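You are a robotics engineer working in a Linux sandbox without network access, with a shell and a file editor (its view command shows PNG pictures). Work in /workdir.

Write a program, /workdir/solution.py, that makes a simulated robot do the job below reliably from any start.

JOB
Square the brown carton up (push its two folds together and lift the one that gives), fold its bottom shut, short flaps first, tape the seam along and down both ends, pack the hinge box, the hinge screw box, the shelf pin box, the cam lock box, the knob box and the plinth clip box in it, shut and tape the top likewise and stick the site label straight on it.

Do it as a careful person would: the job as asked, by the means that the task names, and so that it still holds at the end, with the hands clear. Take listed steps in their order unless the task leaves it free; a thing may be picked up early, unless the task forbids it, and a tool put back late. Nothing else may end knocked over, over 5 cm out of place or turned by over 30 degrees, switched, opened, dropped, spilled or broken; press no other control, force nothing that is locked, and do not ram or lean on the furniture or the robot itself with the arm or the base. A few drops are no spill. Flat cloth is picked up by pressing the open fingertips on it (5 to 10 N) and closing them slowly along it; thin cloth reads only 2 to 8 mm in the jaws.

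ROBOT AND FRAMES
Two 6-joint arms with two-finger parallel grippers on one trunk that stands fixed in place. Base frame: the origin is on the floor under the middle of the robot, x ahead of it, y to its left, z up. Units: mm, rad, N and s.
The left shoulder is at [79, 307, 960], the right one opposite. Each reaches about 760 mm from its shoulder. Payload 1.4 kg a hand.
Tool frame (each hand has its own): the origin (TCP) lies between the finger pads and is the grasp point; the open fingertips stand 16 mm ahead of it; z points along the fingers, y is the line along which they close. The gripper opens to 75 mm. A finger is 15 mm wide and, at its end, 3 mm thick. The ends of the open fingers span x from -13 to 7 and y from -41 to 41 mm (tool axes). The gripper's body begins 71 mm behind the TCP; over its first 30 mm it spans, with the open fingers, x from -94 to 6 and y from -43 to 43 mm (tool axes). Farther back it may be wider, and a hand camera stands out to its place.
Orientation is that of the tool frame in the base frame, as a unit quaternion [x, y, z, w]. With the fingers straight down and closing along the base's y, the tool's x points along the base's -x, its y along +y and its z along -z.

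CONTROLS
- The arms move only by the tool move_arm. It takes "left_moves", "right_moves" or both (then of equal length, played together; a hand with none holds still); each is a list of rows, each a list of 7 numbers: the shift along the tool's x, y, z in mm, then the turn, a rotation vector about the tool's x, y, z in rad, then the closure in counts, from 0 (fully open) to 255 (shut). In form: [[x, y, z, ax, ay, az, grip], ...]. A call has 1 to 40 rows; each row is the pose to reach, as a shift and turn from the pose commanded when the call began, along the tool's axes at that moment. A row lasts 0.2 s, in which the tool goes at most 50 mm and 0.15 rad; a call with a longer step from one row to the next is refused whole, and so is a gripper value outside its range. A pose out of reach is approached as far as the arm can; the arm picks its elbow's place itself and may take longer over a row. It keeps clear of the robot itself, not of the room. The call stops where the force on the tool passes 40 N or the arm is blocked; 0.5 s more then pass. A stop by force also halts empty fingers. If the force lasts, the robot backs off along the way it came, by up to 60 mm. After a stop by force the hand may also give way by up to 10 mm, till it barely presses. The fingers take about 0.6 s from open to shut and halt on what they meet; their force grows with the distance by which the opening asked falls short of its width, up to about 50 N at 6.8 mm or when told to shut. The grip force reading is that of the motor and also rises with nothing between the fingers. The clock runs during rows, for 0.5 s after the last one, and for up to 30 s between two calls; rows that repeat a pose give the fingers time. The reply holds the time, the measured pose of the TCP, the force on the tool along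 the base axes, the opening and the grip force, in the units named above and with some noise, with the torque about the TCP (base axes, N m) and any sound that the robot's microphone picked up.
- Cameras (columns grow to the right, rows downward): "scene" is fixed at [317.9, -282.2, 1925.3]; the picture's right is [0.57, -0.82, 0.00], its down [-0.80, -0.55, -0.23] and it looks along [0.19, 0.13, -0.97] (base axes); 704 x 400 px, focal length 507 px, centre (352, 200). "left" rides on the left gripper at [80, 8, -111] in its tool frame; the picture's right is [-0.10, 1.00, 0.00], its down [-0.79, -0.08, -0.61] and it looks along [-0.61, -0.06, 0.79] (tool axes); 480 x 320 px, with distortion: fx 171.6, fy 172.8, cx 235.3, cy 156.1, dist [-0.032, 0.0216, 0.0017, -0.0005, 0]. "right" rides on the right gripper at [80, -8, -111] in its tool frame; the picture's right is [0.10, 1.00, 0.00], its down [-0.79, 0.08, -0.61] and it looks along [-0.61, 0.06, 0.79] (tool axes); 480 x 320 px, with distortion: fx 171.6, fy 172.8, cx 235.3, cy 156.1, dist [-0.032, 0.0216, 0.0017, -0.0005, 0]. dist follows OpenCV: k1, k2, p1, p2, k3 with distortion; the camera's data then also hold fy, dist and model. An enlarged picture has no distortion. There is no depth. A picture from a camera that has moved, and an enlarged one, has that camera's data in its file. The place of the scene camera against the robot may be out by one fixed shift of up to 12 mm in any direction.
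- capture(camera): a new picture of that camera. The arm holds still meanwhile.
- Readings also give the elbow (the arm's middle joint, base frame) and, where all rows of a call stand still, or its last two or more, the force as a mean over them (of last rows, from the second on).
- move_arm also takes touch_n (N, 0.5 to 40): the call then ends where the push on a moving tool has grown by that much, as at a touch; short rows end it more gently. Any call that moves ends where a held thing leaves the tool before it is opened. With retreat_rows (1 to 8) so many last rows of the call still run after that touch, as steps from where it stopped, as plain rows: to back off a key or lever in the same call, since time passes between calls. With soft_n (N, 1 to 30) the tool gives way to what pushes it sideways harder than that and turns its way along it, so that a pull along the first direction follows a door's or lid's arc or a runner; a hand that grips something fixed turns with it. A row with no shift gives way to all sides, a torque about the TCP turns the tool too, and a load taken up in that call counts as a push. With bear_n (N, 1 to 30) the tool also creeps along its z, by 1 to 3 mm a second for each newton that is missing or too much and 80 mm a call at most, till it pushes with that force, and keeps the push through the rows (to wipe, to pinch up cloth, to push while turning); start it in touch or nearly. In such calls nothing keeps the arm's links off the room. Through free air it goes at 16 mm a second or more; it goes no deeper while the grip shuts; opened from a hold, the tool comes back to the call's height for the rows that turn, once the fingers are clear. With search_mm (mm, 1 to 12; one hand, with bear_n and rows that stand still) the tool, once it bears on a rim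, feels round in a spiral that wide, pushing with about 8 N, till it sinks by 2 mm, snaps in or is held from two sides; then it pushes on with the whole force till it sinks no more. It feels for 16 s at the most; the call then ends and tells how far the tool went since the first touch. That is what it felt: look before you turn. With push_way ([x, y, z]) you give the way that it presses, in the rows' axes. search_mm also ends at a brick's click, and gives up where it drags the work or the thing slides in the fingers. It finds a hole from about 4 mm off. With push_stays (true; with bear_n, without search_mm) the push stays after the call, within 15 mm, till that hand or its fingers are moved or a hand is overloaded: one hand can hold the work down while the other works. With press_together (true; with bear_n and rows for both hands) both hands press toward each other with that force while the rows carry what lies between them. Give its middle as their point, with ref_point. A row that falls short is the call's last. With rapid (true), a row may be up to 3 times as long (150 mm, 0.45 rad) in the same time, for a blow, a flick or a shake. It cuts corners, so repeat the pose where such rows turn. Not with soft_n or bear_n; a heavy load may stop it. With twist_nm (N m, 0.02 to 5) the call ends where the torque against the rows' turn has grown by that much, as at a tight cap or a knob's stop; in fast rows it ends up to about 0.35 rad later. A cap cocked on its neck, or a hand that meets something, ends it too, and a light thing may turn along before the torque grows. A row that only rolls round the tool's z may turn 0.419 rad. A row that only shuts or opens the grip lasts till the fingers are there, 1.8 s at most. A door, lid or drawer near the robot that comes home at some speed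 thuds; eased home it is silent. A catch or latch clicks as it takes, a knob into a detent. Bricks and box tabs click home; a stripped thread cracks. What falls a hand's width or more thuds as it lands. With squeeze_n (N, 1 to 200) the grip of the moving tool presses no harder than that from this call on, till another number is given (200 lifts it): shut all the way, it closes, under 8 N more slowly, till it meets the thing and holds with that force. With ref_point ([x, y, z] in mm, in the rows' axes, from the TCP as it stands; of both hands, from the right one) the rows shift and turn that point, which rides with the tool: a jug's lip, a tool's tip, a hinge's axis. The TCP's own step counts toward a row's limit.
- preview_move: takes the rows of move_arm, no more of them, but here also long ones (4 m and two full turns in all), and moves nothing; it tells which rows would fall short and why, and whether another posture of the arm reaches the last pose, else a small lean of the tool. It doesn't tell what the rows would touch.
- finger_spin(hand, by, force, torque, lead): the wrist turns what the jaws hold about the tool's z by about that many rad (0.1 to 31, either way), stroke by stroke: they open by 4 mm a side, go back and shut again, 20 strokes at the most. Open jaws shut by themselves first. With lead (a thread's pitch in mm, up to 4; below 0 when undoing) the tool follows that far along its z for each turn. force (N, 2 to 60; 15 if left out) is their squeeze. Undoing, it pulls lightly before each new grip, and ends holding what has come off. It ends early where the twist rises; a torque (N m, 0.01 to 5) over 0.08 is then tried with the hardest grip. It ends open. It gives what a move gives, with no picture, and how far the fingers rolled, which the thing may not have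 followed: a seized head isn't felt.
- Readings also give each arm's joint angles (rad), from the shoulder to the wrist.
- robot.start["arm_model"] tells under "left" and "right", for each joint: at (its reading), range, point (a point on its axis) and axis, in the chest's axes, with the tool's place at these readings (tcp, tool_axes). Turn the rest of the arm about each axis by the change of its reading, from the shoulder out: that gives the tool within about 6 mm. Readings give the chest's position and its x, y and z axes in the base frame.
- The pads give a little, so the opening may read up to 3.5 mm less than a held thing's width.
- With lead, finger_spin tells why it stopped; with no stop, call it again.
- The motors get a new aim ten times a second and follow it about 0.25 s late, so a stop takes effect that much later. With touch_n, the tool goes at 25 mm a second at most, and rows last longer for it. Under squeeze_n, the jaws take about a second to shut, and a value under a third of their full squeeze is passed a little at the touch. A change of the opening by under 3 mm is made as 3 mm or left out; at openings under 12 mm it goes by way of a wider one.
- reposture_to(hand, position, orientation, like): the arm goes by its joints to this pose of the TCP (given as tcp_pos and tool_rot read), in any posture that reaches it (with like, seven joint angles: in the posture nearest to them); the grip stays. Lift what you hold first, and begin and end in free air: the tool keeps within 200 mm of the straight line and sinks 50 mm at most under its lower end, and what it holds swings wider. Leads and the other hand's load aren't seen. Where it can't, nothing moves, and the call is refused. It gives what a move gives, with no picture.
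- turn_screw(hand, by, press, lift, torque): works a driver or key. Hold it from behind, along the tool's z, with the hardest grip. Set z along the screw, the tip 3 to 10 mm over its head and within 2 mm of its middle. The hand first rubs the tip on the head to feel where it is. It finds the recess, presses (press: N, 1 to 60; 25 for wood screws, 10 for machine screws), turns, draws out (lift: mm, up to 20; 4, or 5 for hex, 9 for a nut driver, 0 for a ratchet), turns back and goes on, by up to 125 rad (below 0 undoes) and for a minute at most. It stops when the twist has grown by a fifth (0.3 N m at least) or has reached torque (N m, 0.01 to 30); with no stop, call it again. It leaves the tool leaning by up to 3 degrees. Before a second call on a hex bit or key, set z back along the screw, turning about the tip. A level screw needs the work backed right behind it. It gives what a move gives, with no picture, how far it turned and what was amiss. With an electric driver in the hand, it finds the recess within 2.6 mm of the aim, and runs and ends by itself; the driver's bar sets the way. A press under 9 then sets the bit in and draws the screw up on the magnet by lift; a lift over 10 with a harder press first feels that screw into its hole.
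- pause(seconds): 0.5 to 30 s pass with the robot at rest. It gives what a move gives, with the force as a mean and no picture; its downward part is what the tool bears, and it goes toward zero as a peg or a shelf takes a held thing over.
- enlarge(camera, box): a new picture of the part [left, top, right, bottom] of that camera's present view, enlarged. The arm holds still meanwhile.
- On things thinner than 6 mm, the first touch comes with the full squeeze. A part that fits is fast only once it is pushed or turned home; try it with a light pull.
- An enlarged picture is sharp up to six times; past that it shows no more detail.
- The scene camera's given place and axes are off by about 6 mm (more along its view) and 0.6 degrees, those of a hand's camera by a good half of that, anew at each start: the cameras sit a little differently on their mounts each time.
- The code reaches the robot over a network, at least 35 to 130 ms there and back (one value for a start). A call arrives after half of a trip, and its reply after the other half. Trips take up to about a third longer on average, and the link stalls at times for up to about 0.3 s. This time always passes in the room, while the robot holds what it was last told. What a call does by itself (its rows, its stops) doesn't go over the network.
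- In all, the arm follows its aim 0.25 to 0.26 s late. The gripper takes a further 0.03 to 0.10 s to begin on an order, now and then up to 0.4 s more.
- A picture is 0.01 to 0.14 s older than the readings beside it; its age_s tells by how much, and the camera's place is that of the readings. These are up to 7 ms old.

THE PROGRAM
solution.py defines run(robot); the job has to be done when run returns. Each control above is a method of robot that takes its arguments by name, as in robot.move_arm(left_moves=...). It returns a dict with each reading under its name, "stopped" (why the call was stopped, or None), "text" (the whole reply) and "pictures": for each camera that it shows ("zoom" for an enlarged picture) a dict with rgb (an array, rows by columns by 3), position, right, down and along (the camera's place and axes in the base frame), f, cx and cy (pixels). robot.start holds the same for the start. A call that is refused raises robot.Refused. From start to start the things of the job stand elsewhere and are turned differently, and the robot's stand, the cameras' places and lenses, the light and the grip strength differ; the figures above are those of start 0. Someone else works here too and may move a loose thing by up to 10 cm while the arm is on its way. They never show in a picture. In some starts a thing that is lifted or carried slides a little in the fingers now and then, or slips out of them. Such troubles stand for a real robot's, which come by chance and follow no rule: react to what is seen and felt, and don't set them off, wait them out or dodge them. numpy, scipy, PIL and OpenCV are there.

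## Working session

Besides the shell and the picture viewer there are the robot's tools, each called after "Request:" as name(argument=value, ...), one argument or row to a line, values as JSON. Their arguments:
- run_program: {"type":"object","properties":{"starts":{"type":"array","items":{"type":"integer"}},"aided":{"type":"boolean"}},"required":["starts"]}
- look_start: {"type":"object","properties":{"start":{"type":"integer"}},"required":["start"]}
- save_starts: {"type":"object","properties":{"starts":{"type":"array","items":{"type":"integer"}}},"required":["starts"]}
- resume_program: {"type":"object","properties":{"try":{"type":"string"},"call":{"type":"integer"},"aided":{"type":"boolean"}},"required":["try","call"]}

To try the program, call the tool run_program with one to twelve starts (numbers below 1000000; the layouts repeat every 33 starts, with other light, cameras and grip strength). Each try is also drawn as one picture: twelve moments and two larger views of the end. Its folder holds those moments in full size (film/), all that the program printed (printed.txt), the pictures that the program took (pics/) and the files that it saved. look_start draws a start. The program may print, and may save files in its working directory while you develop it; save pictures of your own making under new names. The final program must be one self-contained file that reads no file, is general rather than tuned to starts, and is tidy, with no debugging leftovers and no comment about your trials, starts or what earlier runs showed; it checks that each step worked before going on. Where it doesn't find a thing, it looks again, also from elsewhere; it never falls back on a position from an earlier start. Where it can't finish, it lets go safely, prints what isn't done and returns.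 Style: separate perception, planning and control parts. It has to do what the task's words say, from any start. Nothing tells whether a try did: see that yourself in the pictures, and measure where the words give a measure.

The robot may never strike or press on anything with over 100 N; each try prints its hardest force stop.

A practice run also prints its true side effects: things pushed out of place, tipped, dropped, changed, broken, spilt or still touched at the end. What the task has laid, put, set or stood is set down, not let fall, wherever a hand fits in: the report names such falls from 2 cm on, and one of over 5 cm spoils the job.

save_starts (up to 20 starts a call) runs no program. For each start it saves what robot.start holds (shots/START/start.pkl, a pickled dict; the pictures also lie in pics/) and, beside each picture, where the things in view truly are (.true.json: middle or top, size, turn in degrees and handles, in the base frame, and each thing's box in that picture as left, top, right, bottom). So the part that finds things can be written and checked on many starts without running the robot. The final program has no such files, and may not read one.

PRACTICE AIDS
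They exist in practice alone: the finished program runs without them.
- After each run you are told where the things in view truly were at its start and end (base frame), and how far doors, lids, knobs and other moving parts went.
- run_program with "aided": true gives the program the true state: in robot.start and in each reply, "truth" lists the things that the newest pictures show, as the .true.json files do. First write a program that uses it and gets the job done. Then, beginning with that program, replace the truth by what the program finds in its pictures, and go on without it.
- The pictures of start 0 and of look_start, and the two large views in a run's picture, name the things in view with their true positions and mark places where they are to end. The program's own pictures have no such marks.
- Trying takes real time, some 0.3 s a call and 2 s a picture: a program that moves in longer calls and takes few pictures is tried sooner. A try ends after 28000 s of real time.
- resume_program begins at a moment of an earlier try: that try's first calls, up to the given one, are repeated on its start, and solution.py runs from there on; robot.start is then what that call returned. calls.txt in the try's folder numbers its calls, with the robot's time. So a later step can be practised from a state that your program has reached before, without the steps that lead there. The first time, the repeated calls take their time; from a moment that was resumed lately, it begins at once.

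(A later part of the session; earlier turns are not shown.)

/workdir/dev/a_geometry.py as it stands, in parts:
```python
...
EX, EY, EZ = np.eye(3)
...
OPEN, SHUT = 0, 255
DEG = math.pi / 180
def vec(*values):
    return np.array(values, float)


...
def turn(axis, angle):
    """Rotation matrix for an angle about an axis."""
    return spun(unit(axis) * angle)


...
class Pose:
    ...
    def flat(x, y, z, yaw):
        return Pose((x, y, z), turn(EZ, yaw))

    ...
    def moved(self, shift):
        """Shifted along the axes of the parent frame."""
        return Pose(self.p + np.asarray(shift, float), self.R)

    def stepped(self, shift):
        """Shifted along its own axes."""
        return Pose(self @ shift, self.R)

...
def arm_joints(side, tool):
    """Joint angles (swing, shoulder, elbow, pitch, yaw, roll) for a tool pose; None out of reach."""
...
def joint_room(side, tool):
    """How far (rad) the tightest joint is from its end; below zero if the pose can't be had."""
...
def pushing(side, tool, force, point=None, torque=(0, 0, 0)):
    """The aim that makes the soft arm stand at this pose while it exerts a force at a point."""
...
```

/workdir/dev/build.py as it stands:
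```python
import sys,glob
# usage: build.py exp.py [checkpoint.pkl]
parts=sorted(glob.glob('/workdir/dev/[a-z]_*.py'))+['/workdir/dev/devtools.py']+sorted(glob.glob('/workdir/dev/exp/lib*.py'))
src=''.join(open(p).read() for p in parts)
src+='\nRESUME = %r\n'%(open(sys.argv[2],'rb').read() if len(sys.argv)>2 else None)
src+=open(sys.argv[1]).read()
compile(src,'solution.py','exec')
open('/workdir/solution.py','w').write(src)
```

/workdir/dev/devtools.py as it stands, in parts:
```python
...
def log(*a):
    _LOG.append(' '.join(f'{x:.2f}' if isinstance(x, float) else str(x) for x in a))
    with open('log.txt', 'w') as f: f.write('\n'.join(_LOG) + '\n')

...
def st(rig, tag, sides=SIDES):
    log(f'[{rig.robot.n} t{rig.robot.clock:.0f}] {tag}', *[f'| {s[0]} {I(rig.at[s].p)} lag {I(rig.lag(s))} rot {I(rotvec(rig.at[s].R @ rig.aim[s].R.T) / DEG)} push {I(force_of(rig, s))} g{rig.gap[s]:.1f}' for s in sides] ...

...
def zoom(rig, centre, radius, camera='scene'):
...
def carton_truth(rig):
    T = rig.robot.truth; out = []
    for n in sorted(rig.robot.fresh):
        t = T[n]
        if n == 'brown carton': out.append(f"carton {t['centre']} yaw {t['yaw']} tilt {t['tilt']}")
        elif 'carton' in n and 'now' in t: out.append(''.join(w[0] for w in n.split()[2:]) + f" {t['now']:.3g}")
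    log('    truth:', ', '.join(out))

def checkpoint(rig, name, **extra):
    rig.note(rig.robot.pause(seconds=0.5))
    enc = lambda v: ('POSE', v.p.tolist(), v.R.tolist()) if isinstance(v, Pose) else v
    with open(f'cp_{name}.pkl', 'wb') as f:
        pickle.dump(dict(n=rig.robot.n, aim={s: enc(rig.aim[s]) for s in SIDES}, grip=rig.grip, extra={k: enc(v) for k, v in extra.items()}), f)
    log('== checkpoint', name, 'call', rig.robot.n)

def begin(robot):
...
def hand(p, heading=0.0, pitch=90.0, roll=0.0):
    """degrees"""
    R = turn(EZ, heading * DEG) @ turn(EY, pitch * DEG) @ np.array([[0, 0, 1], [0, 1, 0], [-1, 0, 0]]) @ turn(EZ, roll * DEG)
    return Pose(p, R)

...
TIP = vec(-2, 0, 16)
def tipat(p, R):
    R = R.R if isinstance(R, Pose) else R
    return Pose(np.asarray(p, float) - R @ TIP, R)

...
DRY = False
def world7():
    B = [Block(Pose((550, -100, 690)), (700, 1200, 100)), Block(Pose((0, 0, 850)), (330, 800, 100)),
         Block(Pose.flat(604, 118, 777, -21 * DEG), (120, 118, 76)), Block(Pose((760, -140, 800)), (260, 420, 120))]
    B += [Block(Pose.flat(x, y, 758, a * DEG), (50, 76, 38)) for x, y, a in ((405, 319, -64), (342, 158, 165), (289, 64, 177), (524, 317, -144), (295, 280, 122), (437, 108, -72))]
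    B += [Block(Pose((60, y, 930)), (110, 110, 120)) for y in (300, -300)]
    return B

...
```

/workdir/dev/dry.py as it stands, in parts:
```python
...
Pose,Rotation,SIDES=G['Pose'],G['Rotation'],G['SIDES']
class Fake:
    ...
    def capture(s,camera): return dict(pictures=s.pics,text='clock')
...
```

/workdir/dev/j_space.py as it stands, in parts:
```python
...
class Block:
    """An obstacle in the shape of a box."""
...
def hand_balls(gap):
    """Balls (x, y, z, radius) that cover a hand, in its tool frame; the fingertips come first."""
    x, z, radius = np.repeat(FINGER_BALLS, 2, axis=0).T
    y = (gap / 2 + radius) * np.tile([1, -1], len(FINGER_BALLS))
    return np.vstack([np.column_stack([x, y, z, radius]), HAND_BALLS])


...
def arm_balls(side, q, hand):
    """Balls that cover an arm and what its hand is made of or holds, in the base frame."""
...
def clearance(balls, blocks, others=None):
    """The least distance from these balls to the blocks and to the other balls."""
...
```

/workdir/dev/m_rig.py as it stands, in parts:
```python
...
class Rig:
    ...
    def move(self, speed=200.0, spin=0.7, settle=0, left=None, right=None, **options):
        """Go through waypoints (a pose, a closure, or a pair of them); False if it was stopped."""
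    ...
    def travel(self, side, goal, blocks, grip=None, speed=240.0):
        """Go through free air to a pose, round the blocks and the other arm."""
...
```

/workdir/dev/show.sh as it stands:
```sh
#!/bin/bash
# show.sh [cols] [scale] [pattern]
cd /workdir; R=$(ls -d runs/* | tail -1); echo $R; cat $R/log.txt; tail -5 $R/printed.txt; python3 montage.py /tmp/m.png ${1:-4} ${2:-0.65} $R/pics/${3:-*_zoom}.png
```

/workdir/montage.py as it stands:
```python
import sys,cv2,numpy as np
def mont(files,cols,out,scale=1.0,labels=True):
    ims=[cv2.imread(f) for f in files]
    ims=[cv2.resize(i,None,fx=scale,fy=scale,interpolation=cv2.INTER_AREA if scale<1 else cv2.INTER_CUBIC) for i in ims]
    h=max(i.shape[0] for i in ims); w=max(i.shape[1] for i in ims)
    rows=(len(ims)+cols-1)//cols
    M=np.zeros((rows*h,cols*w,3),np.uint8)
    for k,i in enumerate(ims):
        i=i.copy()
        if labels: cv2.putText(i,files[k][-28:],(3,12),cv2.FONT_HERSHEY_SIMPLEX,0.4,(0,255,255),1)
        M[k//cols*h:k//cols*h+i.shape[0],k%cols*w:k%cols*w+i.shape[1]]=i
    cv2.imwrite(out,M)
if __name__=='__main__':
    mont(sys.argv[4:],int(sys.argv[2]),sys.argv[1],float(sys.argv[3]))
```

View /tmp/m.png

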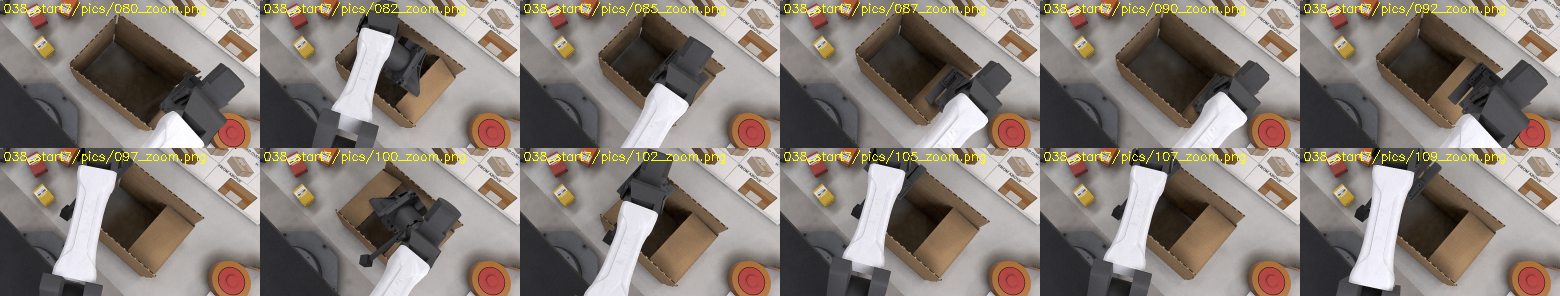

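```bash
cd /workdir/dev
cat > exp/lib2.py <<'E'
def g(mm): return int(np.clip(255-3.4*mm,0,255))
def flap_point(K,o,half,a,r=60,off=5,shift=0):
    a*=DEG; return K@(o*(half-r*math.sin(a)+off*math.cos(a))+EZ*(r*math.cos(a)+off*math.sin(a))+shift)
def short_flaps(rig,B,K,look):
    BB=B+[Block(K.stepped((0,0,-47)),(190,270,272))]; sg=-1
    def R(a,lean,gap,r=56,off=2,dz=0):
        return tipat(flap_point(K,sg*EY,122,a,r,off,vec(-5,0,dz)),K.R@turn(EX,sg*lean*DEG)@hand((0,0,0),0,75).R).stepped((0,-sg*max(gap,4)/2,0)),g(gap)
    def S(y,z,gap,f=0,fy=0):
        p=tipat(K@(-15,sg*(122-y),z),K.R@hand((0,0,0),0,np.interp(z,(20,70),(85,75))).R); return pushing('right',p.stepped((0,sg*gap/2,0)),K.R@vec(0,fy,-f),p@TIP),g(gap)
    def L(y,z,pitch,fy=0,fz=0):
        p=tipat(K@(0,122-y,z),K.R@hand((0,0,0),-85,pitch).R); return pushing('left',p,K.R@vec(0,-fy,-fz),p@TIP)
    rig.travel('right',R(0,0,50,100,25)[0],BB,g(50)); rig.move(right=R(0,0,50,56,25),speed=100)
    rig.move(right=R(0,0,0),settle=4,squeeze_n=25)
    rig.move(right=[R(a,a,0,dz=-min(6,a/2)) for a in (10,20,30,40,52)],speed=60,spin=.4)
    rig.travel('left',L(-30,-15,25),BB,SHUT); rig.move(left=L(-6,-15,25),speed=60)
    rig.move(right=[R(54,52,gp,dz=-6) for gp in (12,25,40,50)]+[R(65,30,50,dz=-8),R(80,10,50,dz=-10),R(100,0,50,dz=-12)],speed=60); look('100')
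    rig.move(right=[R(75,0,50),R(40,0,50,80),S(38,78,70),S(38,20,70,2),S(40,-26,70,7),S(44,-26,52,7)],speed=80); look('straddle')
    rig.move(left=[L(-15,0,25),L(-15,65,25)])
    rig.move(left=[L(-4,65,25),L(12,63,25,3.5,1),L(35,57,25,4,2),L(55,42,30,3,3)],right=[S(44,-26,52,7,f) for f in (0,3.5,4,3)],speed=60); look('left50')
    rig.move(left=[L(66,20,42,1.5,4),L(62,0,58,0,4),L(52,-28,60,-2,4)],right=[S(44,-26,52,7,f) for f in (1.5,0,-2)],speed=60); look('left120')
    rig.move(left=[L(38,-42,62,-3,4),L(24,-50,64,-4,3),L(14,-52,66,-5,2)],right=[S(y,-28,gp,f,fy) for y,gp,f,fy in ((32,38,7,-3),(22,26,6,-4),(14,18,4,-5))],speed=30,settle=3); look('deep')
    rig.move(left=[L(35,-40,62),L(60,0,58),L(50,50,50),L(-30,80,45)],right=[S(25,-26,40),S(38,-20,70),S(38,20,70),S(38,98,70)],speed=100); look('back')
def top_truth(rig,end='bottom'):
    rig.capture('scene'); T=rig.robot.truth
    if DRY: return Pose.flat(396,-200,927,0)
    t=T[f'brown carton front {end} flap']; a=vec(*t['axis']); a*=np.sign(a[1]); w=T['brown carton left wall']['now']*DEG
    K=Pose.flat(*t['pivot'],math.atan2(-a[0],a[1])); sg=1 if end=='bottom' else -1
    K=K.stepped((87*sg,-87*sg*math.cos(w),0)); log('   K',K.p,K.yaw/DEG,f'brown carton front {end} flap' in rig.robot.fresh)
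    return K
def long_flaps(rig,B,K,look):
    BB=B+[Block(K.stepped((0,0,-51)),(190,250,272))]; O=dict(left=-EX,right=EX)
    Rs=dict(left=K.R@hand((0,0,0),-55,40).R,right=K.R@hand((0,0,0),10,68).R)
    def P(s,a,off=5,f=0,r=62):
        pt=flap_point(K,O[s],87,a,r,off,EY*(12 if s=='left' else -12))
        return pushing(s,tipat(pt,Rs[s]),-f*K.R@(O[s]*math.cos(a*DEG)+EZ*math.sin(a*DEG)),pt)
    for a in (0,45,90): log('plan',a,[joint_room(s,P(s,a))/DEG for s in SIDES],clearance(arm_balls('left',arm_joints('left',P('left',a)),hand_balls(0)),[],arm_balls('right',arm_joints('right',P('right',a)),hand_balls(0))))
    rig.travel('right',P('right',0,40),BB,SHUT); rig.travel('left',P('left',0,25),BB,SHUT)
    def both(A,f=0,**k): rig.move(**{s:[P(s,a,5,np.clip(a/3,0,f)) for a in A] for s in SIDES},**k)
    both((0,15,30,45),5,speed=60,settle=1); look('45')
    both((60,75,90),5,speed=60,settle=1); look('90')
    both((70,50,30),speed=100); look('back')
    rig.move(left=P('left',30).moved((-30,200,30)),right=P('right',30).moved((-50,-200,50))); look('away')
E
cat > exp/f3.py <<'E'
def run(robot):
    rig,X=begin(robot); K=Pose.flat(400,-200,923,-2*DEG)
    B=world7()+[Block(Pose((440,-525,769)),(330,125,58))]
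    def look(tag,z=True):
        st(rig,tag); zoom(rig,(400,-200,900),200); carton_truth(rig)
    short_flaps(rig,B,K,look)
    K=top_truth(rig)
    checkpoint(rig,'short',K=K)
    long_flaps(rig,B,K,look)
    checkpoint(rig,'long',K=top_truth(rig))
E
python3 build.py exp/f3.py ../runs/028_start7/cp_stand.pkl && python3 dry.py 2>&1 | tail -6
```

```text
plan 0 [np.float64(55.35859693486447), np.float64(23.882643389053104)] 43.762989080286445
plan 45 [np.float64(51.462419716378825), np.float64(31.0508550463798)] 12.577215469095428
plan 90 [np.float64(55.039770124504024), np.float64(41.58580015537234)] -4.784255925876391
dry ok 46 s
```

```bash
cd /workdir/dev; sed -i "s/hand((0,0,0),-55,40).R,right=K.R@hand((0,0,0),10,68).R/hand((0,0,0),-70,35).R,right=K.R@turn(EX,25*DEG)@hand((0,0,0),0,68,-20).R/; s/EY\*(12 if s=='left' else -12))/EY*np.interp(a,(30,90),(0,15))*(1 if s=='left' else -1))/" exp/lib2.py; python3 build.py exp/f3.py ../runs/028_start7/cp_stand.pkl && python3 dry.py 2>&1 | tail -6
```

```text
plan 0 [np.float64(60.58880506775214), np.float64(32.68554349889197)] 69.41485705747233
plan 45 [np.float64(56.64845615948777), np.float64(38.987321702364866)] 34.81209753962939
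plan 90 [np.float64(62.13607136196383), np.float64(48.633250329669444)] 28.004922835900317
dry ok 42 s
```

Request:
resume_program(
  try="028_start7",
  call=53,
  aided=true,
)

```text
start 7: the program ran to its end; ended at 128 s after 34 calls; force stops 0; side effects: none; picture: runs/039_start7/film.png
truly, at the start (base frame, mm): brown carton middle [411.0, -120.0, 742.0], turned -90.0 degrees; hinge box middle [405.0, 319.0, 758.0], turned -64.0 degrees; brown carton inside top [366.0, -120.0, 828.0], turned -90.0 degrees; hinge screw box middle [342.0, 158.0, 756.0], turned 165.0 degrees; shelf pin box middle [289.0, 64.0, 754.0], turned 177.0 degrees; cam lock box middle [524.0, 317.0, 757.0], turned -144.0 degrees; knob box middle [295.0, 280.0, 759.0], turned 122.0 degrees; plinth clip box middle [437.0, 108.0, 757.0], turned -72.0 degrees; site label middle [580.0, 127.0, 815.0], turned -111.0 degrees; brown carton left bottom flap middle [321.0, -84.0, 749.0], turned to 0.0 degrees (shut 90.0, open 0.0); brown carton front bottom flap middle [317.0, -119.0, 742.0], turned to 0.0 degrees (shut 90.0, open 0.0); brown carton left wall middle [411.0, -85.0, 749.0], turned to 2.0 degrees (shut 90.0, open 0.0); brown carton back bottom flap middle [316.0, -289.0, 752.0], turned to 0.0 degrees (shut 90.0, open 0.0); brown carton left top flap middle [501.0, -86.0, 749.0], turned to 0.0 degrees (shut 90.0, open 0.0); brown carton front top flap middle [505.0, -121.0, 742.0], turned to 0.0 degrees (shut 90.0, open 0.0); brown carton back wall middle [410.0, -290.0, 752.0], turned to 178.0 degrees (shut 90.0, open 0.0)
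truly, at the end (base frame, mm): brown carton middle [248.0, -181.0, 876.0], turned -96.0 degrees; hinge box middle [405.0, 319.0, 758.0], turned -64.0 degrees; brown carton inside top [335.0, -190.0, 921.0], turned -96.0 degrees; hinge screw box middle [342.0, 158.0, 756.0], turned 165.0 degrees; shelf pin box middle [289.0, 64.0, 754.0], turned 177.0 degrees; cam lock box middle [524.0, 317.0, 757.0], turned -144.0 degrees; knob box middle [295.0, 280.0, 759.0], turned 122.0 degrees; plinth clip box middle [437.0, 108.0, 757.0], turned -72.0 degrees; site label middle [580.0, 127.0, 815.0], turned -111.0 degrees; brown carton left bottom flap middle [344.0, -109.0, 924.0], turned to 88.5 degrees (shut 90.0, open 0.0); brown carton left wall middle [348.0, -66.0, 876.0], turned to 91.6 degrees (shut 90.0, open 0.0); brown carton right bottom flap middle [326.0, -265.0, 920.0], turned to 93.7 degrees (shut 90.0, open 0.0); brown carton right wall middle [323.0, -308.0, 876.0], turned to 91.6 degrees (shut 90.0, open 0.0); brown carton back bottom flap middle [410.0, -192.0, 969.0], turned to 15.2 degrees (shut 90.0, open 0.0); brown carton front bottom flap middle [278.0, -184.0, 958.0], turned to 44.0 degrees (shut 90.0, open 0.0); brown carton left top flap middle [348.0, -66.0, 787.0], turned to 0.2 degrees (shut 90.0, open 0.0)
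truly, parts that move: brown carton left bottom flap turns from 90 (shut) to 0 (open) degrees: 0 at the start, -0.5 to 157.2 on the way, 88.5 at the end; brown carton front bottom flap turns from 90 (shut) to 0 (open) degrees: 0 at the start, -0.9 to 86.4 on the way, 44 at the end; brown carton left wall turns from 90 (shut) to 0 (open) degrees: 2 at the start, 2 to 93.2 on the way, 91.6 at the end; brown carton back bottom flap turns from 90 (shut) to 0 (open) degrees: 0 at the start, -2 to 35 on the way, 15.2 at the end; brown carton left top flap turns from 90 (shut) to 0 (open) degrees: 0 at the start, 0 to 0.2 on the way, 0.2 at the end; brown carton front top flap turns from 90 (shut) to 0 (open) degrees: 0 at the start, 0 to 0 on the way, 0 at the end; brown carton back wall turns from 90 (shut) to 0 (open) degrees: 178 at the start, 86.8 to 178 on the way, 88.4 at the end; brown carton right bottom flap turns from 90 (shut) to 0 (open) degrees: -0 at the start, -2 to 172 on the way, 93.7 at the end
```

```bash
cd /workdir/dev; ./show.sh 5 0.42 | grep -v '^plan'
```

```text
runs/039_start7
[60 t94] 100 | l 403,-55,914 lag -1,2,1 rot 0,0,0 push 1,-2,-1 g0.0 | r 390,-252,930 lag 2,-10,12 rot -3,-2,0 push 1,2,-7 g50.3
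    truth: carton [323.0, -200.0, 876.0] yaw -88.0 tilt 90, bbf -1.4, fbf 0.3, lbf -0.5, ltf 0.2, lw 87.7, rbf 106, rw 87.7
[63 t99] straddle | l 403,-55,914 lag -1,2,1 rot 0,0,0 push 1,-2,-1 g0.0 | r 374,-304,907 lag 1,3,6 rot 1,-1,0 push 0,-1,-4 g54.2
    truth: carton [320.0, -201.0, 876.0] yaw -88.0 tilt 90, fbf 0.3, lbf -0.5, ltf 0.2, lw 87.8, rbf 124, rtf 0.1, rw 87.8
[66 t102] left50 | l 402,-112,969 lag 10,8,13 rot -1,-2,2 push 0,-5,-4 g0.0 | r 374,-301,905 lag 0,-8,5 rot -2,0,0 push 0,2,-3 g51.9
    truth: carton [320.0, -203.0, 876.0] yaw -88.0 tilt 90, bbf -1.4, fbf 0.1, lbf 53.9, lw 87.3, rbf 124, rtf 0.1, rw 87.3
[68 t105] left120 | l 401,-117,900 lag 5,-20,17 rot -5,-2,-1 push 0,2,-2 g0.0 | r 374,-306,904 lag 1,10,4 rot 2,0,0 push 0,-2,-2 g51.5
    truth: carton [320.0, -204.0, 876.0] yaw -88.0 tilt 90, bw 92.2, lbf 136, ltf 0.2, lw 87.8, rbf 126, rtf 0.1, rw 87.8
[70 t108] deep | l 401,-85,883 lag 2,-39,15 rot -8,-2,-2 push 0,5,-2 g0.0 | r 373,-318,902 lag -2,21,-2 rot 5,0,0 push 0,-5,1 g18.7
    truth: carton [321.0, -194.0, 878.0] yaw -88.0 tilt 90, bw 86.8, lbf 157, ltf 0.2, lw 93.2, rbf 172, rtf 0.1, rw 93.2
[72 t111] back | l 404,-38,1011 lag 0,-2,-2 rot 0,0,0 push 0,1,1 g0.0 | r 377,-317,1035 lag 2,1,-1 rot 0,0,0 push 0,0,1 g69.8
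    truth: carton [322.0, -197.0, 876.0] yaw -85.0 tilt 90, bbf -1.4, bw 88.8, fbf -0.9, lbf 88.5, lw 91.2, rbf 93.9, rw 91.2
   K [ 408.6 -188.2  927. ] 4.57 True
== checkpoint short call 75
[78 t120] 45 | l 342,-180,990 lag -29,-25,33 rot -6,2,-5 push 7,-2,-6 g0.0 | r 461,-194,988 lag 43,5,20 rot 2,-11,0 push -6,-1,-2 g0.0
    truth: carton [314.0, -196.0, 876.0] yaw -88.0 tilt 90, bbf 29.3, bw 88, fbf 27.7, lbf 88.5, lw 92, rbf 93.8, rw 92
[80 t122] 90 | l 371,-167,945 lag 9,-26,48 rot -8,-4,-1 push 1,0,-6 g0.0 | r 455,-204,964 lag 40,11,36 rot 3,-12,1 push -3,-1,-7 g0.0
    truth: carton [299.0, -197.0, 875.0] yaw -88.0 tilt 90, bbf 34.9, bw 88.3, fbf 86.4, lbf 89.4, lw 91.7, rbf 93.8, rw 91.7
[82 t124] back | l 345,-182,988 lag 2,-1,-3 rot 0,0,0 push -1,1,1 g0.0 | r 462,-190,995 lag 0,0,0 rot 0,0,0 push 0,0,0 g0.0
    truth: carton [248.0, -181.0, 876.0] yaw -96.0 tilt 90, bbf 15.2, bw 88.4, fbf 44, lbf 88.5, lw 91.6, rbf 93.7, rw 91.6
[84 t126] away | l 313,19,1022 lag 0,-1,2 rot 0,0,0 push 0,0,0 g0.0 | r 412,-391,1045 lag 0,0,-1 rot 0,0,0 push 0,0,0 g0.0
    truth: carton [248.0, -181.0, 876.0] yaw -96.0 tilt 90, bbf 15.2, fbf 44, lbf 88.5, ltf 0.2, lw 91.6, rbf 93.7, rw 91.6
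   K [ 334.8 -187.3  927. ] -5.77 True
== checkpoint long call 87
```

View /tmp/m.png

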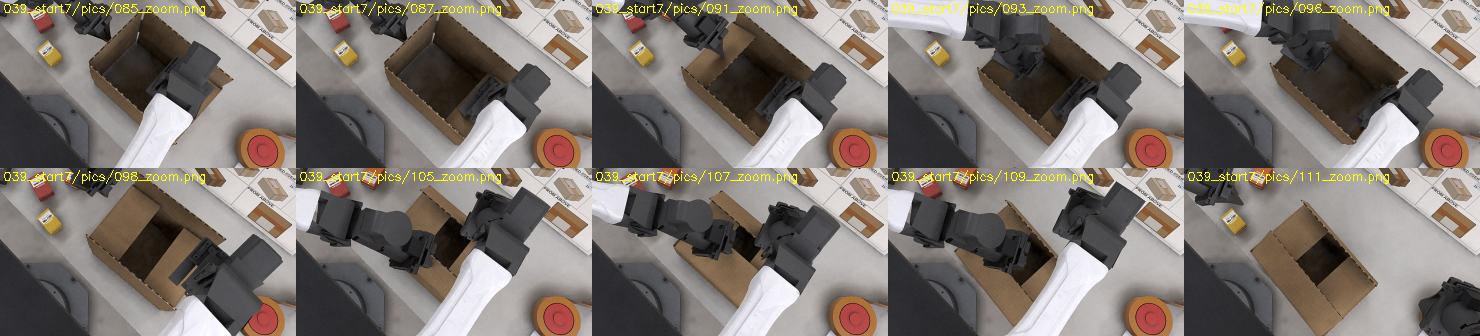

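```bash
cd /workdir; ls; ls dev dev/exp; wc -l dev/*.py dev/exp/lib*.py
```

```text
dev
montage.py
pics
runs
shots
solution.py
start0
dev:
a_geometry.py
build.py
devtools.py
dry.py
exp
j_space.py
kin0.py
m_rig.py
off.py
s1.py
s2.py
s3.py
s4.py
s5.py
show.sh
t.py

dev/exp:
e1.py
e2.py
e3.py
e4.py
e5.py
e6.py
e6b.py
e7.py
e8.py
e9.py
f1.py
f2.py
f3.py
f4.py
lib1.py
lib2.py
  163 dev/a_geometry.py
    8 dev/build.py
  125 dev/devtools.py
   28 dev/dry.py
  137 dev/j_space.py
   17 dev/kin0.py
  162 dev/m_rig.py
   38 dev/off.py
   20 dev/s1.py
   23 dev/s2.py
   22 dev/s3.py
   15 dev/s4.py
    7 dev/s5.py
    9 dev/t.py
   29 dev/exp/lib1.py
   42 dev/exp/lib2.py
  845 total
```

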